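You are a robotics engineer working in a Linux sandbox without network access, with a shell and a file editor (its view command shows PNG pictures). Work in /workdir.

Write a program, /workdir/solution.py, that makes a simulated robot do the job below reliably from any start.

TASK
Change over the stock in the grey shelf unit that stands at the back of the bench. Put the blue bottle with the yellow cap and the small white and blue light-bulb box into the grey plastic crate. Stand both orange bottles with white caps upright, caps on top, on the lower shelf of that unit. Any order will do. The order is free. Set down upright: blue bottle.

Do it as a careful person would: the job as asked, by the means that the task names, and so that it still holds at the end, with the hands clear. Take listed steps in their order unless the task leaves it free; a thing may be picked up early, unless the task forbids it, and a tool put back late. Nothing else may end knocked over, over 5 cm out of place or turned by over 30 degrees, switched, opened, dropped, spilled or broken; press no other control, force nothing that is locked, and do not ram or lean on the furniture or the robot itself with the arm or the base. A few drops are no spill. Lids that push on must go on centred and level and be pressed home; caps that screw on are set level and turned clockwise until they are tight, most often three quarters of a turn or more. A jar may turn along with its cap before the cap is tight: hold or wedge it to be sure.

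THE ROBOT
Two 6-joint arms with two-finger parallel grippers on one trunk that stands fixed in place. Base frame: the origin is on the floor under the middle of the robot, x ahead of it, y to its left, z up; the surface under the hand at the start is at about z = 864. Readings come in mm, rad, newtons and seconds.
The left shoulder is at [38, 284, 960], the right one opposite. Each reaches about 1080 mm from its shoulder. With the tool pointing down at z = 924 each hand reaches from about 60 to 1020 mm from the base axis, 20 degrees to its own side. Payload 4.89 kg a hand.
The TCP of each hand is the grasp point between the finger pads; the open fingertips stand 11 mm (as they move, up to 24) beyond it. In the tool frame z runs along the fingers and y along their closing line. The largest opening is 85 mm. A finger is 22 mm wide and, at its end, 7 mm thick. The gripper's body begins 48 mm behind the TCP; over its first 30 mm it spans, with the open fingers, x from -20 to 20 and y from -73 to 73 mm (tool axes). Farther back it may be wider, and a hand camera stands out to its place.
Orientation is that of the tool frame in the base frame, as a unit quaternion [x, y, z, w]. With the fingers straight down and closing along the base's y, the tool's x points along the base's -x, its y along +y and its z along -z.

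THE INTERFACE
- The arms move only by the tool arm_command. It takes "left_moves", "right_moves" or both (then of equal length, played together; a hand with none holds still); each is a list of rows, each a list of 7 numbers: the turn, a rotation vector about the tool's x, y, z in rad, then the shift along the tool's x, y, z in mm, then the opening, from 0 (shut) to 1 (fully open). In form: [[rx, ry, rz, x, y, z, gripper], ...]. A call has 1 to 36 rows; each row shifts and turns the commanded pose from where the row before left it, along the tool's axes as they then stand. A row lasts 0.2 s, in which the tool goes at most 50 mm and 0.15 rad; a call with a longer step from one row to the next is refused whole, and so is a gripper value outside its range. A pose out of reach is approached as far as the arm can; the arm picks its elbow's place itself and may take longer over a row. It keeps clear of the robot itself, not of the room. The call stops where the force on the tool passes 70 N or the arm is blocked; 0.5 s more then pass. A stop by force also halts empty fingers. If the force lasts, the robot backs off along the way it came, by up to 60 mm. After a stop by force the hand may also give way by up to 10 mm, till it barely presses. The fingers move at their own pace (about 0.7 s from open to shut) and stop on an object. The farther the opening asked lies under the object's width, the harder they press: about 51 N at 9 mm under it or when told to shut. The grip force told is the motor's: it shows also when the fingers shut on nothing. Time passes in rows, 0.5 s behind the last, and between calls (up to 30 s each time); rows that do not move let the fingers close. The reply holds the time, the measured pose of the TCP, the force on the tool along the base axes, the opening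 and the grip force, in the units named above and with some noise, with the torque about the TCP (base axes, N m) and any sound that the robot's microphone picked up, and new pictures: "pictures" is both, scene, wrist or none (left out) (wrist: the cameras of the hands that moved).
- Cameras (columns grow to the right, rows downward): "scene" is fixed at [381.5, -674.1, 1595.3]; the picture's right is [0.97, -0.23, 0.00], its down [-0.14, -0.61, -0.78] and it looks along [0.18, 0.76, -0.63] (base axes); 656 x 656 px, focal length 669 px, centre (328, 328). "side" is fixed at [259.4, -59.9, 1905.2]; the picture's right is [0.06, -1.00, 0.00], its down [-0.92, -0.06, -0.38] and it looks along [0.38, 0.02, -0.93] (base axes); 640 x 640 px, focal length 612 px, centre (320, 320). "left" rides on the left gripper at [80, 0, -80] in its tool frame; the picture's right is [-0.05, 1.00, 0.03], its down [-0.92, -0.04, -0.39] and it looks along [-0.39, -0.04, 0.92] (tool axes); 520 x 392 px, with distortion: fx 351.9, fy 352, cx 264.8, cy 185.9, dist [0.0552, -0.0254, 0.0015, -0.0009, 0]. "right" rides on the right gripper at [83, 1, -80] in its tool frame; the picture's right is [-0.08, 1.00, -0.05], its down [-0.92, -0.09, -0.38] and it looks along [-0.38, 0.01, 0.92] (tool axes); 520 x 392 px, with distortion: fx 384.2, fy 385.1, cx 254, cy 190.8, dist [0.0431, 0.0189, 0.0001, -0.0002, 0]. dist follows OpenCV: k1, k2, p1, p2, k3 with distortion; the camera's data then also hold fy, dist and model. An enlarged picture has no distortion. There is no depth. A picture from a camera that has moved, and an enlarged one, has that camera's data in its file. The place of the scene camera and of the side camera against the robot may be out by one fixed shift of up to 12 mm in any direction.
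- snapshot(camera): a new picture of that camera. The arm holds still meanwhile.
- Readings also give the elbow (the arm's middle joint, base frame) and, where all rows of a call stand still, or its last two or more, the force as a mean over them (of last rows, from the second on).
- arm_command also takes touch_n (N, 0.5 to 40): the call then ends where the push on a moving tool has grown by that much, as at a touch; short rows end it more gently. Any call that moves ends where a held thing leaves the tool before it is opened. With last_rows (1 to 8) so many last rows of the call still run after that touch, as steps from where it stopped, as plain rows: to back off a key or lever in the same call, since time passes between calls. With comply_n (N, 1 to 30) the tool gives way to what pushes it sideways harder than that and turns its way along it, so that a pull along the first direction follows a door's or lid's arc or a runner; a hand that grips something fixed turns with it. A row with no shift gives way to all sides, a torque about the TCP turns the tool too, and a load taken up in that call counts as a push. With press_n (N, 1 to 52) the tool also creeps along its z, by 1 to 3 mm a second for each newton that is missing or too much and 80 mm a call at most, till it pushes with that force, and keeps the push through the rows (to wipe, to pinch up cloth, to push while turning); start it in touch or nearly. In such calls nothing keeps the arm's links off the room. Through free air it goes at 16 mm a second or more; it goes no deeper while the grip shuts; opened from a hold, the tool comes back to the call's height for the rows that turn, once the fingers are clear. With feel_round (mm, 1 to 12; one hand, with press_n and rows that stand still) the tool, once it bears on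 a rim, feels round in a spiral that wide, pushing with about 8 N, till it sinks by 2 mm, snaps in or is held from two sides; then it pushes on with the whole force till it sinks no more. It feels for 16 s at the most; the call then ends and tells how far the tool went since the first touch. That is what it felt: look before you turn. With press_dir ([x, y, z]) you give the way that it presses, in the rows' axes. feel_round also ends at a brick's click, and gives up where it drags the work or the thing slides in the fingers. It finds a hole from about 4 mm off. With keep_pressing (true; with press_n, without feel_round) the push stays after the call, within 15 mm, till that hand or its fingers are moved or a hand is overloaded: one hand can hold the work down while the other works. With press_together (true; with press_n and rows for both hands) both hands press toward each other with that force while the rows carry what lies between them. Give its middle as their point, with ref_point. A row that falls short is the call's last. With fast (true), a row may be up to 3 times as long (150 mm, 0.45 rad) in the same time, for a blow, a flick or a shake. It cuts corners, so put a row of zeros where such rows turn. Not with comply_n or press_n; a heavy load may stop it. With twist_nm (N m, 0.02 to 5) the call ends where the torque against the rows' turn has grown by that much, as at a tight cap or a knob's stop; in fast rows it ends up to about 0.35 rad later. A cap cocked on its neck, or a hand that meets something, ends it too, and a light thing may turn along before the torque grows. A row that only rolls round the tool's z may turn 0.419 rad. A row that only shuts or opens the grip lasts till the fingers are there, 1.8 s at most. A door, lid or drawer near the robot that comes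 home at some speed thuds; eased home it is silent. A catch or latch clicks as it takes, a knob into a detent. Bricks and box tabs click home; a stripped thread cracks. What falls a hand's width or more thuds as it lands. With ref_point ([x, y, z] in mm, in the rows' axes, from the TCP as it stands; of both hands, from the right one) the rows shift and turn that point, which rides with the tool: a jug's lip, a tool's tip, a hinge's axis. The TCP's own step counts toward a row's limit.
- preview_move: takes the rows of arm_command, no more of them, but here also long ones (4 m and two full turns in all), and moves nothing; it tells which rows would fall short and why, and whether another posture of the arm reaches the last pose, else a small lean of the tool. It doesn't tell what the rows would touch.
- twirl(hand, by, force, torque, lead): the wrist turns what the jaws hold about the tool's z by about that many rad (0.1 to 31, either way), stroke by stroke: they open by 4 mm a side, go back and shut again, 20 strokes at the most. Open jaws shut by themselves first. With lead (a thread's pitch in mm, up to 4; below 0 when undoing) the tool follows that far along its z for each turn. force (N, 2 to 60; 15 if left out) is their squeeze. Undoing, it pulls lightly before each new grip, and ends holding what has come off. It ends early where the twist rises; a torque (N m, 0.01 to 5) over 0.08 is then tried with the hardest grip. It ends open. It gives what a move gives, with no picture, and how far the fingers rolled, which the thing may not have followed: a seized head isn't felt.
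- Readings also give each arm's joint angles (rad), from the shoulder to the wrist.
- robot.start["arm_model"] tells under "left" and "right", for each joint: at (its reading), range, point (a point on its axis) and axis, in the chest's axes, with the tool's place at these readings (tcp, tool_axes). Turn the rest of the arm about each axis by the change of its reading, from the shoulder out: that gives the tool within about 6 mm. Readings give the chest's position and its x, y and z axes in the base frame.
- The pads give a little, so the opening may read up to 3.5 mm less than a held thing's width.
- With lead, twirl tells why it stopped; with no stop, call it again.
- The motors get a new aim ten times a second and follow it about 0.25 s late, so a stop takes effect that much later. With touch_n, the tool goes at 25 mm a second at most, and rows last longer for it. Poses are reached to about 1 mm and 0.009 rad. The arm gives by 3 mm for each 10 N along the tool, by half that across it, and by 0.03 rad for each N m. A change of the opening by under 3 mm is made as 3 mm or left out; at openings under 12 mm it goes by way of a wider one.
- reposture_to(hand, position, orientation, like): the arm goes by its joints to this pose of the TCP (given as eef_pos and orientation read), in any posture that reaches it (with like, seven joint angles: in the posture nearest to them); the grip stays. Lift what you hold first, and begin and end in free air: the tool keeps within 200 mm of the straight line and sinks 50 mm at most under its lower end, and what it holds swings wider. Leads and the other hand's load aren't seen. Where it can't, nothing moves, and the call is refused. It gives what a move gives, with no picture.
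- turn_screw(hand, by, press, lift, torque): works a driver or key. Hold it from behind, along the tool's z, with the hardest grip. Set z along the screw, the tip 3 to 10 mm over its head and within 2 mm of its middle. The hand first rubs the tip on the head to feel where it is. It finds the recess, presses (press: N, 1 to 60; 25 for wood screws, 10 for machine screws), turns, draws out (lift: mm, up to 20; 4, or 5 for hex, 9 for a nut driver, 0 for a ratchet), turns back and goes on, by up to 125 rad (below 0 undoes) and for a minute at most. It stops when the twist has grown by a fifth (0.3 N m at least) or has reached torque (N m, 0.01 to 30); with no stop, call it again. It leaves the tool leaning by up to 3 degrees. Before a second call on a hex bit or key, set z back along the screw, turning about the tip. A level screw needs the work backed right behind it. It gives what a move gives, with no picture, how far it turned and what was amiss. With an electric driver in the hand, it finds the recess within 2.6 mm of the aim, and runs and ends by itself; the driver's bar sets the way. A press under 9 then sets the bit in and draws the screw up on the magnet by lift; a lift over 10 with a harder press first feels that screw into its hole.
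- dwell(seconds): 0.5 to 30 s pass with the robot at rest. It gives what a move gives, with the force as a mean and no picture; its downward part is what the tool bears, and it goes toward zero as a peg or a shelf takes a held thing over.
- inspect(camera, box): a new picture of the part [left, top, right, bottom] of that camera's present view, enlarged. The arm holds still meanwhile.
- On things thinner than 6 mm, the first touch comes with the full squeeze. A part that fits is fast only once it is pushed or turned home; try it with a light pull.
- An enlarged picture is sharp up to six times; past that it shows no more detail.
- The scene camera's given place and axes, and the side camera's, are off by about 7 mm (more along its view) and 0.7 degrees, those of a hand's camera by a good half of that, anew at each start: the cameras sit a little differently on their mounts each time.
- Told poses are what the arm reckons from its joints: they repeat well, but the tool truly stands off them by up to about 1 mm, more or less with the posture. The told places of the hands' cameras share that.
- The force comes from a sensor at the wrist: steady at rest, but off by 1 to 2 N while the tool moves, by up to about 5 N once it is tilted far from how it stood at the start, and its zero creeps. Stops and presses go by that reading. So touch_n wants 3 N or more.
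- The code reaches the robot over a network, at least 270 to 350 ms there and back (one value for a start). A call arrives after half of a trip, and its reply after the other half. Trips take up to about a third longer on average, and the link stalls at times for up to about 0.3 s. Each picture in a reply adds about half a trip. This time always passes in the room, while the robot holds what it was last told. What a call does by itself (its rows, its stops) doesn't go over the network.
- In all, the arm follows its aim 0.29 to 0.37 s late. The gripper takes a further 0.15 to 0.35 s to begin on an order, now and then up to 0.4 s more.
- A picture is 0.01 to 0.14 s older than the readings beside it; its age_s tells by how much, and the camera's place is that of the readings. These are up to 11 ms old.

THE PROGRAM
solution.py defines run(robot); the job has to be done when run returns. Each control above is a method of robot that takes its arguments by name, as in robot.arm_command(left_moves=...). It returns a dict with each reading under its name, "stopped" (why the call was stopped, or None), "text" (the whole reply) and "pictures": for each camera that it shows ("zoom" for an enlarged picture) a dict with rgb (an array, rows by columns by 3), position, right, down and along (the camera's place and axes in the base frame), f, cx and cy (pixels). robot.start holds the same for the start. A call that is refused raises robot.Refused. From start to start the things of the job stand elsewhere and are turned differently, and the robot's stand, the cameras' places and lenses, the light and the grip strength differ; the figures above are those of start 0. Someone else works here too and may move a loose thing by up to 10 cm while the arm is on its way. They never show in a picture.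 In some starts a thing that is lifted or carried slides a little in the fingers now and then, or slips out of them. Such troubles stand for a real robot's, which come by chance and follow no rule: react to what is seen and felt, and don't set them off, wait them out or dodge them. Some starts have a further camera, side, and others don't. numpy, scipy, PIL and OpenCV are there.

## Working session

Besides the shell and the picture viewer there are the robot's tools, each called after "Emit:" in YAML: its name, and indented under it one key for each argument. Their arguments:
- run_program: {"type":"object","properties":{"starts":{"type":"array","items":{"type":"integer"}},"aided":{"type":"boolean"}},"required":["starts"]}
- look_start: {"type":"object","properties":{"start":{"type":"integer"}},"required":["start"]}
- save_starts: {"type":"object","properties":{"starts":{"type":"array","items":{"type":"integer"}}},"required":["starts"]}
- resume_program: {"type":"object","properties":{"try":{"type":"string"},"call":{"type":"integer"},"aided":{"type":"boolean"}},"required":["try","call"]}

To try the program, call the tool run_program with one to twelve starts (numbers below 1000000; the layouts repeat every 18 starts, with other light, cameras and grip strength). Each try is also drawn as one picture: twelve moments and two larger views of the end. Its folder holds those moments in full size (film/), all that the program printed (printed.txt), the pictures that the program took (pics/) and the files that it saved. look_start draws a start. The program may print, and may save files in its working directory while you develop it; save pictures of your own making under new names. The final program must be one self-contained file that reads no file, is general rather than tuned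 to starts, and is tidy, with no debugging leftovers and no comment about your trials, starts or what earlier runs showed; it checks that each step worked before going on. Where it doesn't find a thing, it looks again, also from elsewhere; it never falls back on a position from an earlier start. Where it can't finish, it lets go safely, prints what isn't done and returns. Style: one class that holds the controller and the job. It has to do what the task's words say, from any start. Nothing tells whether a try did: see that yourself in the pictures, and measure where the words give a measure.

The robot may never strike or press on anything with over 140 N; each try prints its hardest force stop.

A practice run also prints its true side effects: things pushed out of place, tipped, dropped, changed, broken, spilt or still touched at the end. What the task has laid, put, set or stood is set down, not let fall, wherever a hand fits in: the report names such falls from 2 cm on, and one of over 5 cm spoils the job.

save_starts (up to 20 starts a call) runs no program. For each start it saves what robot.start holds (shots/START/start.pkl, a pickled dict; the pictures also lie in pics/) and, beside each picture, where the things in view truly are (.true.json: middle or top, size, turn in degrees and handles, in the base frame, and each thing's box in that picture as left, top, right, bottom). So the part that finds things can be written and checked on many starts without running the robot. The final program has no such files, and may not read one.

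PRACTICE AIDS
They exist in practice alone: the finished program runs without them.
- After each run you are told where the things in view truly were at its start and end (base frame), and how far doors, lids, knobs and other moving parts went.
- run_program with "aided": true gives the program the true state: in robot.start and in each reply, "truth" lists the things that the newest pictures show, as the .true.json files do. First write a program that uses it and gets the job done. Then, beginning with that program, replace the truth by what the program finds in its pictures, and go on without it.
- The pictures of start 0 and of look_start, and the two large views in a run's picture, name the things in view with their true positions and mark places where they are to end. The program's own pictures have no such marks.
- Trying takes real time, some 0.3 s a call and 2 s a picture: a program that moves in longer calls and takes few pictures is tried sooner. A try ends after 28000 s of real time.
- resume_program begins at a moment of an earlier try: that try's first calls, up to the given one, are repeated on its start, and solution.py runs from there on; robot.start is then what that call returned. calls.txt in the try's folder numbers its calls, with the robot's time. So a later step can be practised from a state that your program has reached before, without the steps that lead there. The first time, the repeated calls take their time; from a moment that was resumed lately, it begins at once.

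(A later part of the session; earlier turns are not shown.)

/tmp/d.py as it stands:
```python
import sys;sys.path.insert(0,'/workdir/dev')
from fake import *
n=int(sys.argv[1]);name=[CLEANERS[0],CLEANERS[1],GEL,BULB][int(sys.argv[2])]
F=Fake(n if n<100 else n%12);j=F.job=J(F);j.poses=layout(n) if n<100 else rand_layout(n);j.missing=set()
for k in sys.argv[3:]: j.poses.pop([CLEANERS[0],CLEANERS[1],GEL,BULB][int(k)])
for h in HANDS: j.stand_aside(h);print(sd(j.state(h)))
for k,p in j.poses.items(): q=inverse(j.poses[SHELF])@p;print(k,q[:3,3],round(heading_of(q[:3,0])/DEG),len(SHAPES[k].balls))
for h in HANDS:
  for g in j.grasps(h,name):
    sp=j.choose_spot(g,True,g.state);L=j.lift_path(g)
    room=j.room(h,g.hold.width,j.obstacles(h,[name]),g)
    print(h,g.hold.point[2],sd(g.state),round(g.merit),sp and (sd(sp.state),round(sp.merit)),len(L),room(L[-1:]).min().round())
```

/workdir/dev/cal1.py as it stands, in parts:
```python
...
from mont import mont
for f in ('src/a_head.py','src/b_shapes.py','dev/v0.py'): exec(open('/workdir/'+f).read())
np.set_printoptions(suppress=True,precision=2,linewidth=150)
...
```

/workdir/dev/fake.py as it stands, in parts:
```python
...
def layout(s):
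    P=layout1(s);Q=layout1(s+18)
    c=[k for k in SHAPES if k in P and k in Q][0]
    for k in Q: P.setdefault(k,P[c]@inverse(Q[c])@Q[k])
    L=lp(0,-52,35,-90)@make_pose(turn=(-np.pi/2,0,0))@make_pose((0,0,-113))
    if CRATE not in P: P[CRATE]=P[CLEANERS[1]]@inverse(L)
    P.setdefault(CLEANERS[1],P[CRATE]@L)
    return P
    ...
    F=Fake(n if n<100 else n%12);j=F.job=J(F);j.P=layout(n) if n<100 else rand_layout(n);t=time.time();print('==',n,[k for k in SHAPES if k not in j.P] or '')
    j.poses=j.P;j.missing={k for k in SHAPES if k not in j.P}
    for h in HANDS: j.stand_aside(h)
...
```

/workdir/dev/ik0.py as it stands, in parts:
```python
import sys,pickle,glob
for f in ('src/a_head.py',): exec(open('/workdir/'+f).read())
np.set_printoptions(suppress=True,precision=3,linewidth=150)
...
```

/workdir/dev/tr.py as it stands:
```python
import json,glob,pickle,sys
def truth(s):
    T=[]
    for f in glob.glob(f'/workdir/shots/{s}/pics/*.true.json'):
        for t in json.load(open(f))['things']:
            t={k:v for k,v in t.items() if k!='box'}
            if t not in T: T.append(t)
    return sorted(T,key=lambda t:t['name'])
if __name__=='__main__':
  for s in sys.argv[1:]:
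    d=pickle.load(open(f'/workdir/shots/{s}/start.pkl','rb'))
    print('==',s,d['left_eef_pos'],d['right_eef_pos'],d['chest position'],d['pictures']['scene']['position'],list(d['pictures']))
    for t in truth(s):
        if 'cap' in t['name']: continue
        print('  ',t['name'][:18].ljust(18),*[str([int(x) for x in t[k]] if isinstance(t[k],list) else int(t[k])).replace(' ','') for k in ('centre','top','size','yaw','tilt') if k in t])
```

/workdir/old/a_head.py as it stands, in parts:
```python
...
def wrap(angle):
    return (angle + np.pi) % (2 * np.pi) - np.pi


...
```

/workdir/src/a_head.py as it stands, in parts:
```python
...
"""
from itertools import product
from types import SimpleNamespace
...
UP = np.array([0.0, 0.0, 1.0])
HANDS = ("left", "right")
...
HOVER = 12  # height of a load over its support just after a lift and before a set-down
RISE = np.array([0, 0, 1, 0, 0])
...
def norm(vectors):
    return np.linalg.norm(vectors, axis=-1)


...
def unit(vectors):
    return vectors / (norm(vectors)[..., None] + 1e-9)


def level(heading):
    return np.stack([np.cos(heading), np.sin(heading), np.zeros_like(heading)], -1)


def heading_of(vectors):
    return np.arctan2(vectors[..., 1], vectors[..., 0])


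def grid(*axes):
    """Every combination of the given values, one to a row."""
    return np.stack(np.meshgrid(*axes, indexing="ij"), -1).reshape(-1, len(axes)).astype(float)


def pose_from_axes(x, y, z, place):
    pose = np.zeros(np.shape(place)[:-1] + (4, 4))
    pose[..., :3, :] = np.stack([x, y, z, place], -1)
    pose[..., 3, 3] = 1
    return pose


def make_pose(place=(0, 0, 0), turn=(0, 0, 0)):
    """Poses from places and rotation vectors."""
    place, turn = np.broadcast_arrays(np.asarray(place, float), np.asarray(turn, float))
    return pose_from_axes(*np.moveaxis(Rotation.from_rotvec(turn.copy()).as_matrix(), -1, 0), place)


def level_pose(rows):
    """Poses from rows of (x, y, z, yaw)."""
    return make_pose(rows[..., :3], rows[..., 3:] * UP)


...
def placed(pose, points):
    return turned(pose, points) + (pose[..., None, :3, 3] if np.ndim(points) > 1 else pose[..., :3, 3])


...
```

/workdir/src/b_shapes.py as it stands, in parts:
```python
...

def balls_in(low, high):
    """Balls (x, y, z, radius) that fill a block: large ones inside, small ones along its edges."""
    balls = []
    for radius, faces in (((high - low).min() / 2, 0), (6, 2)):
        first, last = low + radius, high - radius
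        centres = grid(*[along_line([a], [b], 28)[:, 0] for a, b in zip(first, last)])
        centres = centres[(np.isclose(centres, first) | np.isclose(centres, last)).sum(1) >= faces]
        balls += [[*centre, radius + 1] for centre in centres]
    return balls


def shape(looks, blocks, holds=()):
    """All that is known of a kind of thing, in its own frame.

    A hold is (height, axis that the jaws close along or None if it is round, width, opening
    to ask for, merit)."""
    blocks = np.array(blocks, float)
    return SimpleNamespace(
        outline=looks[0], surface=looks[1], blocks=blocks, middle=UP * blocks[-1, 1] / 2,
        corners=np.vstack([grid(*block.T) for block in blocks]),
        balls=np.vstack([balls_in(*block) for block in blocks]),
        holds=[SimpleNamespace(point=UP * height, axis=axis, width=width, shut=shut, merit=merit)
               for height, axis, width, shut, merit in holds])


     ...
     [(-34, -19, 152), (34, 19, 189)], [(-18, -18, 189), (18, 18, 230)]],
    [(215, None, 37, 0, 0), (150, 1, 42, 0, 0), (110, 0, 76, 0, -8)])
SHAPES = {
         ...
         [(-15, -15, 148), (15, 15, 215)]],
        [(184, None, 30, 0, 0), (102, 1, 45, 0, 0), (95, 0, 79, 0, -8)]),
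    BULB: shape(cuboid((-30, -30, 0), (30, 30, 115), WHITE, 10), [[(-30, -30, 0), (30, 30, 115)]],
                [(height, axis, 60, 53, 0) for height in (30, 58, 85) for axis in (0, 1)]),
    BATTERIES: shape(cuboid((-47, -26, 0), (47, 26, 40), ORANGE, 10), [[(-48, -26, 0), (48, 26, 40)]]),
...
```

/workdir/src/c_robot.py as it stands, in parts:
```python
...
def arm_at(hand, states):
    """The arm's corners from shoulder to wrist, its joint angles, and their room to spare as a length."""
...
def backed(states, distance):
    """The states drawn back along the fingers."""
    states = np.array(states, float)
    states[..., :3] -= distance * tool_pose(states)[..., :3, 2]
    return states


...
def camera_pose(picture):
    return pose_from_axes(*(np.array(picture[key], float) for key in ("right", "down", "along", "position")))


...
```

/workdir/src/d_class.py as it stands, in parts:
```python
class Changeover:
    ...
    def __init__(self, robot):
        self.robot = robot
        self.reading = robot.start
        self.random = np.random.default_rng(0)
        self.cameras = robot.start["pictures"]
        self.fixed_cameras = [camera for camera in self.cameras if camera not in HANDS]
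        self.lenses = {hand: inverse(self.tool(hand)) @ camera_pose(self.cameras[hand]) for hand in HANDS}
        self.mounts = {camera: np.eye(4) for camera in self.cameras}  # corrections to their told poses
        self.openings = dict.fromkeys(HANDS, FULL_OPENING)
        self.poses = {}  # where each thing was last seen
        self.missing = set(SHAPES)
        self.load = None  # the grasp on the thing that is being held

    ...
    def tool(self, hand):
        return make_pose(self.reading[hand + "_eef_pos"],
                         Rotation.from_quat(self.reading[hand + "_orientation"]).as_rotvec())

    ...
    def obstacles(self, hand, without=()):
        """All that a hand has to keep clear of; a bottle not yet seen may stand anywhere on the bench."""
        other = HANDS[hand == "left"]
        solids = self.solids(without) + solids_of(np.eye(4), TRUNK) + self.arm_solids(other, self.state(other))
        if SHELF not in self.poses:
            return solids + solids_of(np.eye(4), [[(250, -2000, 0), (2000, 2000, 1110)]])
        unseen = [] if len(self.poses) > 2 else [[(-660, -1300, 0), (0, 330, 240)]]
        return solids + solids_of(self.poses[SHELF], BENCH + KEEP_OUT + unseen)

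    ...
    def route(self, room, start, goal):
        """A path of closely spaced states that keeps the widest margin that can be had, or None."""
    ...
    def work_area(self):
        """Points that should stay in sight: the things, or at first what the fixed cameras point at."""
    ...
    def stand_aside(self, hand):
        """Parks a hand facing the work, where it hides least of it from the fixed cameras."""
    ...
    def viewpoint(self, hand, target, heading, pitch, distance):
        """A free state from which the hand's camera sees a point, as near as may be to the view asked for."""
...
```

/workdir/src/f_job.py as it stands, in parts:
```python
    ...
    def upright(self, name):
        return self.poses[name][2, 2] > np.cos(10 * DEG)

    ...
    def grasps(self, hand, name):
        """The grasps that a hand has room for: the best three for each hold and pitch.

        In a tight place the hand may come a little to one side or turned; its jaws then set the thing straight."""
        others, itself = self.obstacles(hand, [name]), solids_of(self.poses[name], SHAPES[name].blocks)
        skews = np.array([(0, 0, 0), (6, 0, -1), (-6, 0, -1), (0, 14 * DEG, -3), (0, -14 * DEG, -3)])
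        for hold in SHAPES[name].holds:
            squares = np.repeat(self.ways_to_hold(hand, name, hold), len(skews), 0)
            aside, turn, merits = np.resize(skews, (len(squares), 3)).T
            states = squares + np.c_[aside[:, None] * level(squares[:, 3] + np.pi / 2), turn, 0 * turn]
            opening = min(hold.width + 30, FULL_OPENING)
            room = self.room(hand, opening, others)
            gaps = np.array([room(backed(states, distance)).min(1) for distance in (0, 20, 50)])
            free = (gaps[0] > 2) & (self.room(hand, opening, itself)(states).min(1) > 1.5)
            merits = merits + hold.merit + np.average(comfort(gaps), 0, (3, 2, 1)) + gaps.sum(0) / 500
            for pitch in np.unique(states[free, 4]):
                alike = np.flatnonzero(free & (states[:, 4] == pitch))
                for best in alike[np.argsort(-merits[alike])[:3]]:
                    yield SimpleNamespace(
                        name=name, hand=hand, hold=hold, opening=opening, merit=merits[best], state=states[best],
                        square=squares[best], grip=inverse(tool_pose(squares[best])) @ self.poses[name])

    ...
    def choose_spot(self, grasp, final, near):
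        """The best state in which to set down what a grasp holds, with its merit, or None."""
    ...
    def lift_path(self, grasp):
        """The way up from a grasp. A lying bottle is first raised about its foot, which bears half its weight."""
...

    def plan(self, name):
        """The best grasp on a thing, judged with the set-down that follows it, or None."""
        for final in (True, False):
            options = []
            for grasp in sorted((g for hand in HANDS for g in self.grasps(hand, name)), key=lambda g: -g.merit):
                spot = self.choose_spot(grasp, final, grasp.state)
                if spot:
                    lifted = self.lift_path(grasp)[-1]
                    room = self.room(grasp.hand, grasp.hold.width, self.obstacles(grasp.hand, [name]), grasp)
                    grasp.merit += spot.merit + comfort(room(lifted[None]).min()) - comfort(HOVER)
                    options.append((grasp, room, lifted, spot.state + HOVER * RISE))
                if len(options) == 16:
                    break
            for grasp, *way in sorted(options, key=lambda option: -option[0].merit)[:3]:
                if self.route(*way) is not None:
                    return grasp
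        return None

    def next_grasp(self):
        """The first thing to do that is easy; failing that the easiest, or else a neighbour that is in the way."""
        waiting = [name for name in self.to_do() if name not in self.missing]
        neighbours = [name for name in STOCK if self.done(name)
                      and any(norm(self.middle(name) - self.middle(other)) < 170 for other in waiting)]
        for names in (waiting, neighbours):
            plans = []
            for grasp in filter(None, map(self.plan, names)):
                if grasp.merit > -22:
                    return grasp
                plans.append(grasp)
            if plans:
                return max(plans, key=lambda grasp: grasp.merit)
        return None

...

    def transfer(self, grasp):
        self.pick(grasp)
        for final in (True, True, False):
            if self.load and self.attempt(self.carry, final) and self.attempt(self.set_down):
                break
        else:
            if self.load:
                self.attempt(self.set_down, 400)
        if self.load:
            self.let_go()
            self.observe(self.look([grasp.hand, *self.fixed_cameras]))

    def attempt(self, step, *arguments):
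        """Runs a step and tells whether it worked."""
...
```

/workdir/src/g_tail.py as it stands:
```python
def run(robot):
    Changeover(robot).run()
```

```bash
cd /workdir && export OMP_NUM_THREADS=1 OPENBLAS_NUM_THREADS=1; python3 /tmp/d.py 8 3 0 1 2| tail -n +3; python3 /tmp/d.py 6 2 0 1 3 | tail -n +3 | head -30; python3 - <<'E'
import sys;sys.path.insert(0,'/workdir/dev')
from fake import *
for n in range(18):
    P=layout(n);o=[]
    for k in (BULB,GEL,CRATE): q=inverse(P[SHELF])@P[k];o.append((int(q[0,3]),int(q[1,3]),round((heading_of(q[:3,0])/DEG+45)%(90 if k==BULB else 180)-45)))
    print(n,*o)
E
```

```text
light-bulb box [ -19.6 -267.4   70.5] -22 31
crate [-412.8  161.9    0. ] -110 640
shelf unit [0. 0. 0.] 0 1620
battery box [-382.3 -430.8   -0. ] -90 26
crate [-297.   38.    0.] -11 640
shelf unit [0. 0. 0.] 0 1620
blue bottle [ 49. 140.  70.] -37 77
left 184.0 [ 950  187 1107  -30    0] -6 (array([ 613,  124, 1049,  -15,    0]), -8) 7 2.0
left 184.0 [ 953  192 1107  -30    0] -7 (array([ 613,  124, 1049,  -15,    0]), -8) 7 -1.0
left 184.0 [ 952  191 1107  -29    0] -9 (array([ 613,  124, 1049,  -15,    0]), -8) 7 2.0
left 184.0 [ 952  189 1108   15    8] -4 (array([ 515,  144, 1050,  -30,    8]), -7) 7 -1.0
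left 184.0 [ 952  191 1108  -15    8] -4 (array([ 607,   90, 1050,  -30,    8]), -7) 7 -1.0
left 184.0 [ 951  195 1108   15    8] -5 (array([ 515,  144, 1050,  -30,    8]), -7) 7 0.0
left 184.0 [ 952  190 1108    0   16] -3 (array([ 701,   39, 1050,  -75,   16]), -6) 7 -1.0
left 184.0 [ 952  196 1108    0   16] -4 (array([ 701,   39, 1050,  -75,   16]), -6) 7 -1.0
left 184.0 [ 952  184 1108    0   16] -4 (array([ 701,   39, 1050,  -75,   16]), -6) 7 -1.0
left 102.0 [ 953  193 1026  -23    8] -10 None 7 -2.0
left 102.0 [ 949  188 1026  -37    8] -13 None 7 3.0
left 102.0 [ 953  193 1026  -37    8] -19 None 7 -1.0
left 102.0 [ 953  193 1026  -23   16] -8 (array([ 510,   76,  968, -135,   16]), -10) 7 -2.0
left 102.0 [ 950  188 1026  -37   16] -10 (array([ 510,   76,  968, -135,   16]), -10) 7 3.0
left 102.0 [ 953  193 1026  -37   16] -14 (array([ 510,   76,  968, -135,   16]), -10) 7 -1.0
left 102.0 [ 954  193 1028  -23   30] -9 (array([688, 105, 970,  45,  30]), -6) 7 -2.0
left 102.0 [ 950  188 1028  -37   30] -10 (array([688, 105, 970,  45,  30]), -6) 7 3.0
left 102.0 [ 954  193 1028  -37   30] -15 (array([688, 105, 970,  45,  30]), -6) 7 -1.0
left 102.0 [ 954  192 1028  -23   38] -9 (array([676,  43, 970, -60,  38]), -5) 7 -2.0
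left 102.0 [ 950  188 1028  -37   38] -10 (array([676,  43, 970, -60,  38]), -5) 7 3.0
left 102.0 [ 954  192 1028  -37   38] -16 (array([676,  43, 970, -60,  38]), -5) 7 -1.0
0 (-29, -166, -20) (22, 1, -32) (-378, -19, 13)
1 (-42, -106, 14) (-14, 1, -22) (-420, 141, 122)
2 (-30, -94, -33) (58, 193, 92) (-328, -29, 30)
3 (40, 15, 12) (-49, 233, 134) (-301, 113, 14)
4 (0, -111, -45) (-3, 240, 7) (-303, 79, 15)
5 (-20, -3, 26) (44, 150, -5) (-430, 35, -37)
6 (7, -6, -5) (49, 140, -37) (-297, 38, -11)
7 (36, -47, 38) (-48, 60, 12) (-316, -142, 94)
8 (-19, -267, -22) (30, -19, -34) (-412, 161, 70)
9 (12, -153, -24) (-8, -20, 45) (-395, 4, -42)
10 (-6, 21, -12) (4, 128, 18) (-323, 0, -8)
11 (-20, -99, 39) (6, 198, -10) (-316, 62, -41)
12 (-8, -175, 43) (59, -27, 76) (-306, -2, -30)
13 (-3, -81, -13) (-46, 78, 5) (-427, -51, 34)
14 (1, -232, 42) (-12, -1, 3) (-469, 45, 82)
15 (-19, -2, 44) (-33, 189, 132) (-330, 98, -40)
16 (37, -137, -14) (4, 0, -38) (-409, 67, -33)
17 (-42, -49, -27) (-18, 127, 37) (-440, -35, 25)
```

```bash
cd /workdir && python3 - <<'E'
p='src/b_shapes.py';s=open(p).read()
s=s.replace("def balls_in(low, high):","def balls_in(low, high, rounding):").replace("(6, 2)):","(rounding, 2)):")
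s=s.replace("def shape(looks, blocks, holds=()):","def shape(looks, blocks, holds=(), rounding=15):")
s=s.replace("balls=np.vstack([balls_in(*block) for block in blocks]),","balls=np.vstack([balls_in(*block, rounding) for block in blocks]) if holds else None,")
s=s.replace("point=UP * height, axis","point=np.array(point), axis").replace("for height, axis, width, shut, merit in holds","for point, axis, width, shut, merit in holds").replace("A hold is (height, axis","A hold is (point, axis")
s=s.replace("[(215, None, 37, 0, 0), (150, 1, 42, 0, 0), (110, 0, 76, 0, -8)]","[((0, 0, 215), None, 37, 0, 0), ((0, 0, 150), 1, 42, 0, 0), ((0, 0, 110), 0, 76, 0, -8)]")
s=s.replace("[(184, None, 30, 0, 0), (102, 1, 45, 0, 0), (95, 0, 79, 0, -8)]","[((0, 0, 184), None, 30, 0, 0), ((0, 0, 102), 1, 45, 0, 0), ((0, 0, 95), 0, 79, 0, -8)]")
s=s.replace("[(height, axis, 60, 53, 0) for height in (30, 58, 85) for axis in (0, 1)]),","[((off * axis, off * (1 - axis), z), axis, 60, 53, -abs(off) / 4)\n                 for off, z, axis in product((0, -22, 22), (30, 58, 85), (0, 1))], rounding=6),")
open(p,'w').write(s)
p='src/f_job.py';s=open(p).read()
s=s.replace("(6, 0, -1), (-6, 0, -1)","(8, 0, -1), (-8, 0, -1)")
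s=s.replace("gaps = np.array([room(backed(states, distance)).min(1) for distance in (0, 20, 50)])","gaps = np.array([room(near).min(1) for near in (states, states + (HOVER + 5) * RISE, backed(states, 40))])")
s=s.replace('''            room = self.room(hand, opening, others)
            gaps''','''            fits = self.room(hand, opening, itself)(states).min(1) > 1.5
            squares, states, merits = squares[fits], states[fits], merits[fits]
            room = self.room(hand, opening, others)
            gaps''').replace("free = (gaps[0] > 2) & (self.room(hand, opening, itself)(states).min(1) > 1.5)","free = gaps[:2].min(0) > 2")
a=s.index("    def plan(self");b=s.index("    def next_grasp")
s=s[:a]+'''    def plan(self, name):
        """The best grasp on a thing, judged with the set-down that follows it, or None."""
        grasps = sorted((grasp for hand in HANDS for grasp in self.grasps(hand, name)), key=lambda g: -g.merit)
        for final in (True, False):
            options = list(islice(((grasp, spot) for grasp in grasps
                                   if (spot := self.choose_spot(grasp, final, grasp.state))), 24))
            for grasp, spot in sorted(options, key=lambda pair: -pair[0].merit - pair[1].merit)[:4]:
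                room = self.room(grasp.hand, grasp.hold.width, self.obstacles(grasp.hand, [name]), grasp)
                if self.route(room, self.lift_path(grasp)[-1], spot.state + HOVER * RISE) is not None:
                    grasp.merit += spot.merit
                    return grasp
        return None

'''+s[b:]
open(p,'w').write(s)
p='src/a_head.py';s=open(p).read()
s=s.replace("import product","import islice, product")
open(p,'w').write(s)
E
export OMP_NUM_THREADS=1 OPENBLAS_NUM_THREADS=1; python3 /tmp/d.py 8 3 0 1 2| tail -n +7;(python3 dev/fake.py 6 8 12 $(seq 100 110) > /tmp/a.txt 2>&1 &  python3 dev/fake.py $(seq 111 124) > /tmp/b.txt 2>&1; wait); cat /tmp/a.txt /tmp/b.txt | grep -v "changed over" | grep -v -E " m-([0-9]|1[0-9]) " | sed 's/arc[01] //; s/  */ /g' | tr '\n' '|' | sed 's/|==/\n/g'
```

```text
== 6 ['battery box']| cpu 10 robot 195
 8 | light- r z85 [-29 30] m-27 [4 7 0 0] e50/4/36 L843/12/0 -> [105 30] [-75 -35 11]| cpu 9 robot 208
 12 ['battery box']| cpu 8 robot 158
 100 | second l z215 [111 90] m-21 [-7 -3 0 0] arc30 -> [15 0] [-25 0 69]| cpu 10 robot 196
 101 | second l z215 [132 90] m-21 [-6 -5 0 0] arc30 L864/17/0 -> [-30 0] [ -25 -240 69]| cpu 9 robot 194
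 102 | cpu 8 robot 181
 103 | cpu 10 robot 168
 104 | blue b l z184 [ 0 16] m-23 -> [-75 16] [100 70 11]| second r z215 [104 98] m-24 [ 0 0 0 14] arc31 L472/-18/105 -> [15 8] [-25 80 69]| cpu 13 robot 192
 105 | cpu 10 robot 203
 106 | second l z215 [-62 90] m-20 [7 4 0 0] arc30 -> [45 0] [ -5 240 69]|Not done: light-bulb box| cpu 12 robot 142
 107 | blue b l z184 [ 0 16] m-23 -> [60 16] [75 70 11]| cpu 14 robot 195
 108 | blue b l z184 [0 8] m-24 L506/4/15 -> [-15 8] [100 70 11]| light- l z85 [26 45] m-26 -> [-90 45] [-75 70 11]| second l z215 [-188 98] m-26 [ 0 0 0 14] arc13 L984/-16/40 -> [0 8] [-25 20 69]| cpu 15 robot 198
 109 | second l z215 [-58 90] m-21 [7 4 0 0] arc30 -> [-30 0] [-25 40 69]| cpu 9 robot 194
 110 | cpu 9 robot 189
 111 | second l z215 [-43 90] m-20 [5 6 0 0] arc30 -> [30 0] [-25 240 69]| cpu 7 robot 178
 112 | light- l z85 [ 4 45] m-22 -> [30 45] [50 70 11]| cpu 10 robot 199
 113 | first l z215 [0 8] m-22 -> [0 8] [-25 60 69]| light- l z85 [-39 45] m-22 -> [-30 45] [50 70 11]| cpu 12 robot 199
 114 | cpu 8 robot 170
 115 | cpu 8 robot 177
 116 | cpu 9 robot 195
 117 | light- l z85 [-22 30] m-38 [ 0 0 0 -14] e50/2/35 -> [-75 30] [100 70 11]| cpu 10 robot 201
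 118 | cpu 9 robot 194
 119 | blue b r z184 [45 16] m-24 -> [165 16] [75 70 11]| cpu 15 robot 195
 120 | blue b l z102 [50 38] m-23 -> [60 38] [100 70 11]| second l z215 [13 98] m-23 [-2 8 0 0] arc3 -> [-15 8] [-25 180 69]| cpu 14 robot 166
 121 | cpu 9 robot 187
 122 | blue b l z184 [45 16] m-22 -> [30 16] [100 70 11]| cpu 14 robot 192
 123 | cpu 8 robot 181
 124 | blue b l z184 [15 16] m-22 -> [-30 16] [75 70 11]| cpu 14 robot 199|Traceback (most recent call last):
  File "/tmp/d.py", line 7, in <module>
    for k,p in j.poses.items(): q=inverse(j.poses[SHELF])@p;print(k,q[:3,3],round(heading_of(q[:3,0])/DEG),len(SHAPES[k].balls))
                                                                                                           ~~~^^^^^^^^^^^^^^^^^
TypeError: object of type 'NoneType' has no len()
```

```bash
cd /workdir && python3 - <<'E'
import pickle
D=pickle.load(open('runs/005_start0/data.pkl','rb'))
for i in (28,29,34,36):
    T=D[i][3];T=T['things'] if isinstance(T,dict) else T
    for t in T:
        if 'bulb' in t['name'] and i>30 or 'gel' in t['name'] and i<30: print(i,t)
print(D[34][2].keys())
E
df -h /workdir | tail -1; du -sh runs/*
```

```text
28 {'name': 'toilet gel bottle', 'centre': [888.0, 128.0, 1051.0], 'size': [80.0, 45.0, 188.0], 'yaw': 151.0, 'tilt': 1, 'foot_top_z': [956.0, 1146.0]}
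28 {'name': 'toilet gel cap', 'centre': [886.0, 128.0, 1152.0], 'size': [30.0, 30.0, 41.0], 'yaw': 151.0, 'tilt': 1, 'foot_top_z': [1131.0, 1173.0]}
29 {'name': 'toilet gel bottle', 'centre': [863.0, 187.0, 1051.0], 'size': [80.0, 45.0, 188.0], 'yaw': 152.0, 'tilt': 1, 'foot_top_z': [956.0, 1145.0]}
29 {'name': 'toilet gel cap', 'centre': [862.0, 186.0, 1151.0], 'size': [30.0, 30.0, 41.0], 'yaw': 152.0, 'tilt': 1, 'foot_top_z': [1131.0, 1172.0]}
34 {'name': 'boxed bulb', 'centre': [845.0, -45.0, 1015.0], 'corners': [[883.0, -26.0, 1070.0], [825.0, -8.0, 958.0], [808.0, -63.0, 959.0], [863.0, -81.0, 958.0]], 'top_z': 1072.0}
36 {'name': 'boxed bulb', 'centre': [844.0, -44.0, 992.0], 'corners': [[880.0, -25.0, 1048.0], [825.0, -8.0, 973.0], [807.0, -63.0, 935.0], [862.0, -81.0, 935.0]], 'top_z': 1048.0}
dict_keys(['stopped', 'text', 't', 'left_eef_pos', 'left_orientation', 'left_ft_force', 'left_moment', 'left_grip_width', 'left_grip_force', 'left_joint angles', 'left_elbow', 'right_eef_pos', 'right_orientation', 'right_ft_force', 'right_moment', 'right_grip_width', 'right_grip_force', 'right_joint angles', 'right_elbow', "left joints allow a turn about the tool's z of", 'chest position', 'chest axes', 'truth'])
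/dev/vda        252G  1.7G   80G   3% /
1.7M	runs/003_start12
14M	runs/004_start0
39M	runs/005_start0
```

```bash
cd /workdir && python3 - <<'E'
p='src/f_job.py';s=open(p).read()
s=s.replace('''        skews = np.array([(0, 0, 0), (8, 0, -1), (-8, 0, -1), (0, 14 * DEG, -3), (0, -14 * DEG, -3)])
        for hold in SHAPES[name].holds:
''','''        for hold in SHAPES[name].holds:
            skews = [(0, 0, 0), (8, 0, -1), (-8, 0, -1)]
            if hold.axis is not None and self.upright(name):
                skews += [(0, 14 * DEG, -3), (0, -14 * DEG, -3)]
''')
s=s.replace('''    def transfer(self, grasp):''','''    def look_round(self, hand, sights):
        """Views from a hand of each (point, turn from the arm's line to it, pitch, distance)."""
        views = []
        for target, turn, pitch, distance in sights:
            heading = heading_of(target - arm_at(hand, self.state(hand)).corners[0]) + turn * DEG
            state = self.viewpoint(hand, target, heading, pitch * DEG, distance)
            if state is not None and self.attempt(self.move, hand, state):
                views += self.look([hand])
        self.stand_aside(hand)
        return views

    def tour(self):
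        """Views from both hands of the shelf and of the bench before it."""
        shelf, middle, side = placed(self.poses[SHELF], np.array([(0, 0, 170), (-380, 0, 60), (-450, -430, 80)]))
        sights = [(side, 0, 90, 550), (middle, -40, 90, 480), (middle, 40, 105, 480), (shelf, 0, 45, 500)]
        return [view for hand in HANDS for view in self.look_round(hand, sights)]

    def survey(self):
        """Finds the shelf unit and everything round it, and learns how the cameras really sit."""
        for hand in HANDS:
            self.stand_aside(hand)
        views = self.look(self.cameras)
        self.locate(SHELF, views)
        if SHELF in self.missing:
            raise RuntimeError("the shelf unit is nowhere to be seen")
        views += self.tour() + self.look(self.fixed_cameras)
        self.calibrate(views)
        self.surveyed = True

    def take_stock(self):
        """Looks at everything, and looks for what is missing: first where it last was, then everywhere."""
        self.observe(self.look(self.fixed_cameras))

    def transfer(self, grasp):''')
open(p,'w').write(s)
p='src/d_class.py';s=open(p).read()
s=s.replace("[] if len(self.poses) > 2 else","[] if self.surveyed else")
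s=s.replace("        self.load = None  #","        self.surveyed = False\n        self.load = None  #")
open(p,'w').write(s)
p='dev/fake.py';s=open(p).read()
s=s.replace("j.poses=j.P;","j.poses=j.P;j.surveyed=True;")
open(p,'w').write(s)
E
sed -i 's/;j.missing=set()/;j.missing=set();j.surveyed=True/; s/,len(SHAPES\[k\].balls))/)/' /tmp/d.py; cp /tmp/d.py dev/grasps.py
cat > src/e_vision.py <<'E'
    # ---- Pictures ----

    def look(self, cameras):
        """New views; a fixed camera is zoomed to the work area once that is known."""
        views = []
        for camera in cameras:
            whole = self.cameras[camera]
            size = np.array(whole["rgb"].shape[1::-1])
            corner, share = np.zeros(2), 1
            if camera in self.fixed_cameras and self.surveyed:
                points = (self.work_area()[:, None] + grid((-150, 150), (-150, 150), (-120, 120))).reshape(-1, 3)
                points = placed(inverse(camera_pose(whole)), points)
                spots = np.clip(size / 2 + whole["f"] * points[:, :2] / np.maximum(points[:, 2:], 1), 0, size)
                share = max(*np.ptp(spots, axis=0) / size, .2)
                corner = np.minimum(spots.min(0), size * (1 - share))
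            box = [int(edge) for edge in (*corner, *corner + size * share)]
            views.append(self.make_view(camera, self.robot.inspect(camera=camera, box=box)["pictures"]["zoom"]))
        return views

E
cat > dev/wrap.py <<'E'


# ================= development wrapper =================
import pickle, time
np.set_printoptions(suppress=True, precision=1, linewidth=200)
AIDED_MODE = @AIDED@
sd = lambda s: np.r_[s[:3], s[3:] / DEG].round().astype(int)
lp = lambda *a: level_pose(np.array([*a[:3], a[3] * DEG]))
TNAME = {'bathroom cleaner bottle': 'O', 'battery box': BATTERIES, 'boxed bulb': BULB, 'grey tote': CRATE, 'toilet gel bottle': GEL}
def true_poses(T, old):
    T = T['things'] if isinstance(T, dict) else T
    P = {}
    for t in T:
        if t['name'] == 'lower display shelf': P[SHELF] = lp(*(np.array(t['top']) - 70 * UP), t['yaw'] + 90)
        k = TNAME.get(t['name'])
        if not k: continue
        c = np.array(t['centre'])
        if k == 'O':
            k = CLEANERS[t['tilt'] > 45]
            if all(n in old for n in CLEANERS): k = min(CLEANERS, key=lambda n: norm(placed(old[n], 113 * UP) - c))
        if 'yaw' not in t:
            if k in old: P[k] = old[k].copy(); P[k][:3, 3] += c - placed(old[k], SHAPES[k].middle)
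            else:
                q = np.array(t['corners']); q = q[q[:, 2] < q[:, 2].mean()]; d = q[1:] - q[0]
                P[k] = lp(*(c - 57.5 * UP), heading_of(d[norm(d[:, :2]).argmin()]) / DEG)
            continue
        pose = lp(*c, t['yaw']) @ make_pose(turn=(-t['tilt'] * DEG * (t['tilt'] > 60), 0, 0))
        caps = [np.array(u['centre']) - c for u in T if u['name'] == t['name'].replace('bottle', 'cap') and u is not t]
        caps = [d for d in caps if abs(norm(d) - 101.5) < 4]
        if caps and t['tilt'] > 0:
            z = unit(caps[0]); x = level(np.array(t['yaw'] * DEG)); x = unit(x - z * (x @ z)); pose = pose_from_axes(x, np.cross(z, x), z, c)
        elif t['tilt'] > 0 and k in old: pose[:3, :3] = old[k][:3, :3]
        P[k] = pose @ make_pose((0, 0, -t['size'][2] / 2))
    return P
class Tap:
    def __init__(s, r): s.r = r; s.start = r.start; s.Refused = r.Refused; s.n = 0; s.truth = None
    def __getattr__(s, k):
        def f(**a):
            rep = getattr(s.r, k)(**a); s.n += 1
            if 'truth' in rep and k == 'inspect': s.truth = rep['truth']
            if rep.get('stopped') and not a.get('touch_n', 9) < 5: print(f'   #{s.n} STOP', rep['stopped'][:150])
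            for line in rep['text'].split('\n'):
                if 'sound' in line or 'heard' in line or 'thud' in line: print(f'   #{s.n}', line[:150])
            return rep
        return f
class Dev(Changeover):
    def make_view(s, camera, picture):
        tp = true_poses(s.robot.truth, s.poses) if s.robot.truth else {}
        pic = dict(picture, rgb=cv2.imencode('.png', picture['rgb'])[1])
        pickle.dump(dict(camera=camera, picture=pic, reading={k: v for k, v in s.reading.items() if k not in ('pictures', 'truth')}, truth=tp, raw=s.robot.truth, poses=dict(s.poses), mounts=dict(s.mounts), missing=set(s.missing),
                         load=s.load and dict(name=s.load.name, hand=s.load.hand, grip=s.load.grip), call=s.robot.n, group=s.group, surveyed=s.surveyed), s.file); s.file.flush()
        v = SimpleNamespace() if AIDED_MODE else super().make_view(camera, picture)
        v.truth = tp
        return v
    def look(s, cameras):
        s.group += 1
        return super().look(cameras)
    def diff(s, n, a, b):
        pt = s.load.hold.point if s.load and s.load.name == n else SHAPES[n].middle
        dy = (heading_of(b[:3, 0]) - heading_of(a[:3, 0])) / DEG; m = 90 if n == BULB else 180
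        return placed(b, pt) - placed(a, pt), np.arccos(np.clip(a[:3, 2] @ b[:3, 2], -1, 1)) / DEG, (dy + m / 2) % m - m / 2
    def observe(s, views):
        old = dict(s.poses); tp = {}; was = set(s.missing)
        for v in views: tp.update(v.truth)
        if AIDED_MODE:
            s.poses.update(tp); s.missing -= set(tp)
            if s.load: s.load.grip = inverse(s.tool(s.load.hand)) @ s.poses[s.load.name]
        else: super().observe(views)
        if was != s.missing: print(f'   g{s.group} missing', s.missing)
        for tag, ref, lim in (('moved', old, 3), ('ERROR', tp, 4)):
            for n in ref:
                if n in s.poses:
                    d, a, y = s.diff(n, ref[n], s.poses[n])
                    if norm(d) > lim or a > lim - 1 or abs(y) > 5: print(f'   g{s.group} #{s.robot.n} {tag} {n[:7]}{"*" if s.load and s.load.name == n else ""} {d} tilt {a:.1f} yaw {y:.0f}')
    def locate(s, name, views, *a):
        if AIDED_MODE: s.observe(views)
        else: return super().locate(name, views, *a)
    def calibrate(s, views):
        if AIDED_MODE: return s.observe(views)
        super().calibrate(views)
        for n, p in s.poses.items(): print('  ', n, s.middle(n), round(heading_of(p[:3, 0]) / DEG), round(np.arccos(min(1, p[2, 2])) / DEG))
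    def transfer(s, g):
        print(f'#{s.robot.n} g{s.group} t{s.reading["t"]:.0f} {g.name[:7]} {g.hand} {g.hold.point} {sd(g.state)} m{g.merit:.0f} skew {sd(g.state - g.square)[:4]}')
        super().transfer(g)
    def pick(s, g):
        super().pick(g); print(f'   lifted #{s.robot.n} w', s.reading[g.hand + '_grip_width'], 'N', s.reading[g.hand + '_grip_force'])
    def set_down(s, *a):
        h = s.load.hand; z = s.state(h)[2]; f = s.reading[h + '_ft_force']; n = s.robot.n
        try: super().set_down(*a)
        finally: print(f'   set down #{s.robot.n} ({s.robot.n - n}) {sd(s.state(h))} dz {s.state(h)[2] - z:.1f} dF {np.subtract(s.reading[h + "_ft_force"], f)} w', s.reading[h + '_grip_width'])
def run(robot):
    j = Dev(Tap(robot)); j.group = 0; j.file = open('log.pkl', 'wb'); t = time.time(); c = time.process_time()
    pickle.dump(robot.start, j.file)
    try: j.run()
    finally: j.file.close(); print(f'calls {j.robot.n} robot {j.reading["t"]:.0f} real {time.time() - t:.0f} cpu {time.process_time() - c:.0f}')
E
cat > dev/build.sh <<'E'
#!/bin/bash
# usage: build.sh final|dev|aided
cd /workdir
cat src/[a-f]_*.py > solution.py
case $1 in
 final) cat src/g_tail.py >> solution.py;;
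 dev) sed 's/@AIDED@/False/' dev/wrap.py >> solution.py;;
 aided) sed 's/@AIDED@/True/' dev/wrap.py >> solution.py;;
esac
python3 -c "import ast;ast.parse(open('/workdir/solution.py').read())" && wc -l solution.py
E
chmod +x dev/build.sh; dev/build.sh aided
```

```text
1051 solution.py
```

Emit:
run_program:
  starts: [0,8]
  aided: true

```text
start 0: the program crashed; ended at 31 s after 14 calls; force stops 0; side effects: none; picture: runs/006_start0/film.png
truly, at the start (base frame, mm): bathroom cleaner bottle middle [502.0, 36.0, 899.0], turned -74.0 degrees; lower display shelf top [864.0, 125.0, 934.0], turned -87.0 degrees; boxed bulb middle [843.0, -43.0, 992.0], turned -17.0 degrees; tote top [487.0, 86.0, 876.0], turned 16.0 degrees; toilet gel bottle middle [886.0, 128.0, 1028.0], turned 151.0 degrees; bathroom cleaner bottle middle [479.0, -321.0, 977.0], turned -89.0 degrees; bathroom cleaner cap middle [479.0, -321.0, 1079.0], turned -89.0 degrees; grey tote middle [487.0, 86.0, 919.0], turned 16.0 degrees; bathroom cleaner cap middle [599.0, 64.0, 899.0], turned -74.0 degrees; toilet gel cap middle [886.0, 128.0, 1129.0], turned 151.0 degrees; battery box middle [362.0, -328.0, 884.0], turned -87.0 degrees
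truly, at the end (base frame, mm): bathroom cleaner bottle middle [502.0, 36.0, 899.0], turned -74.0 degrees; lower display shelf top [864.0, 125.0, 934.0], turned -87.0 degrees; boxed bulb middle [843.0, -43.0, 992.0], turned -17.0 degrees; tote top [487.0, 86.0, 876.0], turned 16.0 degrees; toilet gel bottle middle [886.0, 128.0, 1028.0], turned 151.0 degrees; bathroom cleaner bottle middle [479.0, -321.0, 977.0], turned -89.0 degrees; toilet gel cap middle [886.0, 128.0, 1129.0], turned 151.0 degrees; bathroom cleaner cap middle [599.0, 64.0, 899.0], turned -74.0 degrees; grey tote middle [487.0, 86.0, 919.0], turned 16.0 degrees; bathroom cleaner cap middle [479.0, -321.0, 1079.0], turned -89.0 degrees
   g1 missing {'crate', 'battery box'}
survey: the left hand found no free way
calls 14 robot 30 real 36 cpu 3
Traceback (most recent call last):
  File "solution.py", line 1050, in run
    try: j.run()
         ~~~~~^^
  File "solution.py", line 954, in run
    print("Not done: " + ", ".join(self.to_do()) if self.to_do() else "The stock is changed over.")
                                                    ~~~~~~~~~~^^
  File "solution.py", line 666, in to_do
    return [name for name in dict.fromkeys([*lying, BULB, GEL, *CLEANERS]) if not self.done(name)]
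                                                                                  ~~~~~~~~~^^^^^^
  File "solution.py", line 660, in done
    x, y, z = placed(inverse(self.poses[CRATE]), self.middle(name))
                             ~~~~~~~~~~^^^^^^^
KeyError: 'crate'

start 8: the program ran to its end; ended at 594 s after 393 calls; force stops 0; side effects: tote tipped; bulb box tipped; tote was pushed out of place; toilet gel is still touched; tote is still touched; picture: runs/006_start8/film.png
truly, at the start (base frame, mm): bathroom cleaner bottle middle [586.0, 121.0, 885.0], turned 153.0 degrees; lower display shelf top [1022.0, -113.0, 920.0], turned -97.0 degrees; boxed bulb middle [970.0, -376.0, 978.0], turned -29.0 degrees; tote top [632.0, 98.0, 862.0], turned -117.0 degrees; toilet gel bottle middle [1050.0, -136.0, 1014.0], turned 139.0 degrees; bathroom cleaner bottle middle [513.0, -264.0, 963.0], turned -169.0 degrees; bathroom cleaner cap middle [513.0, -264.0, 1065.0], turned -169.0 degrees; bathroom cleaner cap middle [540.0, 31.0, 885.0], turned 153.0 degrees; grey tote middle [632.0, 98.0, 905.0], turned -117.0 degrees
truly, at the end (base frame, mm): bathroom cleaner bottle middle [1015.0, 65.0, 1033.0], turned -119.0 degrees; lower display shelf top [1022.0, -113.0, 920.0], turned -97.0 degrees; boxed bulb middle [242.0, -141.0, 827.0]; tote top [310.0, -95.0, 825.0], turned -93.0 degrees; toilet gel bottle middle [286.0, -185.0, 936.0], turned -131.0 degrees; bathroom cleaner bottle middle [989.0, -170.0, 1033.0], turned -154.0 degrees; grey tote middle [283.0, -92.0, 858.0], turned -93.0 degrees; toilet gel cap middle [225.0, -178.0, 1017.0], turned -131.0 degrees; left bench drawer middle [521.0, -134.0, 731.0], slid to 0.0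 (shut 0.0, open 330.0); battery box middle [590.0, -494.0, 870.0], turned -97.0 degrees
truly, parts that move: print key slides from 0 (shut) to 2 (open) mm: -0 at the start, -0 to -0 on the way, -0 at the end; left bench drawer slides from 0 (shut) to 330 (open) mm: 0 at the start, 0 to 0 on the way, 0 at the end; clear key slides from 0 (shut) to 2 (open) mm: -0 at the start, -0 to -0 on the way, -0 at the end; labeller roll lid turns from 0 (shut) to 105 (open) degrees: -0 at the start, -0 to -0 on the way, -0 at the end
187.7  -19.4] tilt 41.7 yaw -76
   g65 #354 moved crate [-336. -200.  -35.] tilt 0.0 yaw 0
#354 g65 t562 blue bo right [  0   0 184] [ 229 -187 1012  171   90] m-11 skew [0 0 0 0]
transfer: row 1 steps farther than a row can; nothing moved
withdraw: row 1 steps farther than a row can; nothing moved
stand_aside: row 1 steps farther than a row can; nothing moved
   g66 #357 moved light-b [-54. -12. -38.] tilt 0.0 yaw 0
   g66 #357 moved blue bo [-1.3 10.5 -3.4] tilt 4.6 yaw -14
   g66 #357 moved crate [-13.  10. -12.] tilt 0.0 yaw 0
#357 g66 t566 blue bo right [  0   0 184] [ 232 -180 1012  174   90] m-10 skew [0 0 0 0]
transfer: row 1 steps farther than a row can; nothing moved
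withdraw: row 1 steps farther than a row can; nothing moved
stand_aside: row 1 steps farther than a row can; nothing moved
#359 g67 t566 blue bo right [  0   0 184] [ 232 -180 1013  174   90] m-10 skew [0 0 0 0]
transfer: row 1 steps farther than a row can; nothing moved
withdraw: row 1 steps farther than a row can; nothing moved
stand_aside: row 1 steps farther than a row can; nothing moved
#361 g68 t566 blue bo right [  0   0 184] [ 232 -179 1013  173   90] m-10 skew [0 0 0 0]
transfer: row 1 steps farther than a row can; nothing moved
withdraw: row 1 steps farther than a row can; nothing moved
stand_aside: row 1 steps farther than a row can; nothing moved
#363 g69 t566 blue bo right [  0   0 184] [ 232 -179 1012  173   90] m-10 skew [0 0 0 0]
transfer: row 1 steps farther than a row can; nothing moved
withdraw: row 1 steps farther than a row can; nothing moved
stand_aside: row 1 steps farther than a row can; nothing moved
#365 g70 t566 blue bo right [  0   0 184] [ 232 -179 1012  173   90] m-10 skew [0 0 0 0]
transfer: row 1 steps farther than a row can; nothing moved
withdraw: row 1 steps farther than a row can; nothing moved
stand_aside: row 1 steps farther than a row can; nothing moved
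#367 g71 t566 blue bo right [  0   0 184] [ 232 -179 1013  173   90] m-10 skew [0 0 0 0]
transfer: row 1 steps farther than a row can; nothing moved
withdraw: row 1 steps farther than a row can; nothing moved
stand_aside: row 1 steps farther than a row can; nothing moved
#369 g72 t566 blue bo right [  0   0 184] [ 232 -179 1013  173   90] m-10 skew [0 0 0 0]
transfer: row 1 steps farther than a row can; nothing moved
withdraw: row 1 steps farther than a row can; nothing moved
stand_aside: row 1 steps farther than a row can; nothing moved
Not done: blue bottle
calls 369 robot 566 real 1070 cpu 34
```

```bash
cd /workdir && head -90 runs/006_start8/printed.txt | cut -c1-190
```

```text
   g1 missing {'crate'}
   g10 missing set()
#28 g11 t58 second  left [  0   0 215] [ 547   26  890 -117   98] m-18 skew [ 7 -4  0  0]
   lifted #44 w 37.2 N 36.0
   g15 #47 moved second * [-3.1 -5.4 -6.8] tilt 6.2 yaw -2
   g16 #51 moved second * [ 0.8 -0.1 -0.6] tilt 2.7 yaw -6
   set down #66 (11) [1006   74 1140  -15   16] dz -11.5 dF [0.2 0.9 1.5] w 36.8
set_down: the second orange bottle met no support
   set down #76 (3) [1008   76 1140  -15   15] dz -11.5 dF [ 0.  -0.5  1.8] w 36.8
   g20 #82 moved second  [-4.1 -3.6 -1.5] tilt 1.8 yaw -1
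#86 g21 t155 blue bo right [  0   0 184] [1045 -137 1105   15   16] m-10 skew [0 0 0 0]
   lifted #101 w 29.2 N 35.9
   set down #123 (11) [ 551   22 1048   30   16] dz -12.2 dF [-0.3  0.  -0.2] w 29.2
set_down: the blue bottle met no support
   set down #137 (11) [ 552   22 1048   30   16] dz -0.2 dF [-0.1  0.   0.3] w 29.2
set_down: the blue bottle met no support
   set down #159 (11) [ 727 -275 1036   30   17] dz -11.8 dF [ 0.6  0.1 -0.1] w 29.2
set_down: the blue bottle met no support
   set down #170 (11) [ 727 -275 1036   30   17] dz 0.1 dF [-0.4  0.4  0.1] w 29.2
set_down: the blue bottle met no support
#179 g33 t293 blue bo right [  0   0 184] [ 730 -272 1039    0   90] m-7 skew [0 0 0 0]
   lifted #193 w 29.2 N 36.1
   #197 STOP stopped in row 5 (right hand): the held thing left the tool; the commanded pose is now the measured one
carry: stopped in row 5 (right hand): the held thing left the tool; the commanded pose is now the measured one
carry: the blue bottle is not in the hand
   g38 missing set()
   g38 #201 moved blue bo [  0.2 -39.2 -87.1] tilt 0.8 yaw -23
#201 g38 t331 blue bo right [  0   0 184] [ 731 -256 1039    0   90] m-7 skew [0 0 0 0]
   lifted #216 w 29.2 N 35.6
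   set down #238 (11) [ 616   -7 1052   15   89] dz -11.9 dF [-0.3  0.4  1.5] w 29.2
set_down: the blue bottle met no support
   set down #248 (3) [ 617   -7 1051   15   90] dz -11.6 dF [-0.1  0.2  2.3] w 29.2
#257 g48 t413 first o right [  0   0 215] [ 508 -263 1066  -15    8] m-9 skew [0 0 0 0]
   lifted #273 w 35.5 N 36.3
   set down #295 (11) [ 985 -169 1136    0    8] dz -11.2 dF [ 1.  -0.1  2.1] w 35.5
set_down: the first orange bottle met no support
   set down #307 (5) [ 986 -170 1136    0    8] dz -11.5 dF [0.7 0.5 1.9] w 35.5
#317 g58 t504 light-b right [-22   0  85] [ 951 -356 1008  -29   30] m-27 skew [4 7 0 0]
   lifted #332 w 54.4 N 3.8
   g62 #335 moved light-b* [ 2.  -1.9 -1.3] tilt 0.0 yaw 0
   g63 #339 moved light-b* [-7.   3.2 -6.6] tilt 0.0 yaw 0
   set down #346 (3) [698 123 963 -30  30] dz -6.8 dF [-0.5  0.3  2.2] w 53.5
transfer: the arm fell short
withdraw: the arm fell short
stand_aside: the arm fell short
   g65 #354 moved light-b [-419.  -238.3  -60.2] tilt 0.0 yaw 0
   g65 #354 moved blue bo [-338.9 -187.7  -19.4] tilt 41.7 yaw -76
   g65 #354 moved crate [-336. -200.  -35.] tilt 0.0 yaw 0
#354 g65 t562 blue bo right [  0   0 184] [ 229 -187 1012  171   90] m-11 skew [0 0 0 0]
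transfer: row 1 steps farther than a row can; nothing moved
withdraw: row 1 steps farther than a row can; nothing moved
stand_aside: row 1 steps farther than a row can; nothing moved
   g66 #357 moved light-b [-54. -12. -38.] tilt 0.0 yaw 0
   g66 #357 moved blue bo [-1.3 10.5 -3.4] tilt 4.6 yaw -14
   g66 #357 moved crate [-13.  10. -12.] tilt 0.0 yaw 0
#357 g66 t566 blue bo right [  0   0 184] [ 232 -180 1012  174   90] m-10 skew [0 0 0 0]
transfer: row 1 steps farther than a row can; nothing moved
withdraw: row 1 steps farther than a row can; nothing moved
stand_aside: row 1 steps farther than a row can; nothing moved
#359 g67 t566 blue bo right [  0   0 184] [ 232 -180 1013  174   90] m-10 skew [0 0 0 0]
transfer: row 1 steps farther than a row can; nothing moved
withdraw: row 1 steps farther than a row can; nothing moved
stand_aside: row 1 steps farther than a row can; nothing moved
#361 g68 t566 blue bo right [  0   0 184] [ 232 -179 1013  173   90] m-10 skew [0 0 0 0]
transfer: row 1 steps farther than a row can; nothing moved
withdraw: row 1 steps farther than a row can; nothing moved
stand_aside: row 1 steps farther than a row can; nothing moved
#363 g69 t566 blue bo right [  0   0 184] [ 232 -179 1012  173   90] m-10 skew [0 0 0 0]
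transfer: row 1 steps farther than a row can; nothing moved
withdraw: row 1 steps farther than a row can; nothing moved
stand_aside: row 1 steps farther than a row can; nothing moved
#365 g70 t566 blue bo right [  0   0 184] [ 232 -179 1012  173   90] m-10 skew [0 0 0 0]
transfer: row 1 steps farther than a row can; nothing moved
withdraw: row 1 steps farther than a row can; nothing moved
stand_aside: row 1 steps farther than a row can; nothing moved
#367 g71 t566 blue bo right [  0   0 184] [ 232 -179 1013  173   90] m-10 skew [0 0 0 0]
transfer: row 1 steps farther than a row can; nothing moved
withdraw: row 1 steps farther than a row can; nothing moved
stand_aside: row 1 steps farther than a row can; nothing moved
#369 g72 t566 blue bo right [  0   0 184] [ 232 -179 1013  173   90] m-10 skew [0 0 0 0]
transfer: row 1 steps farther than a row can; nothing moved
withdraw: row 1 steps farther than a row can; nothing moved
stand_aside: row 1 steps farther than a row can; nothing moved
Not done: blue bottle
calls 369 robot 566 real 1070 cpu 34
```

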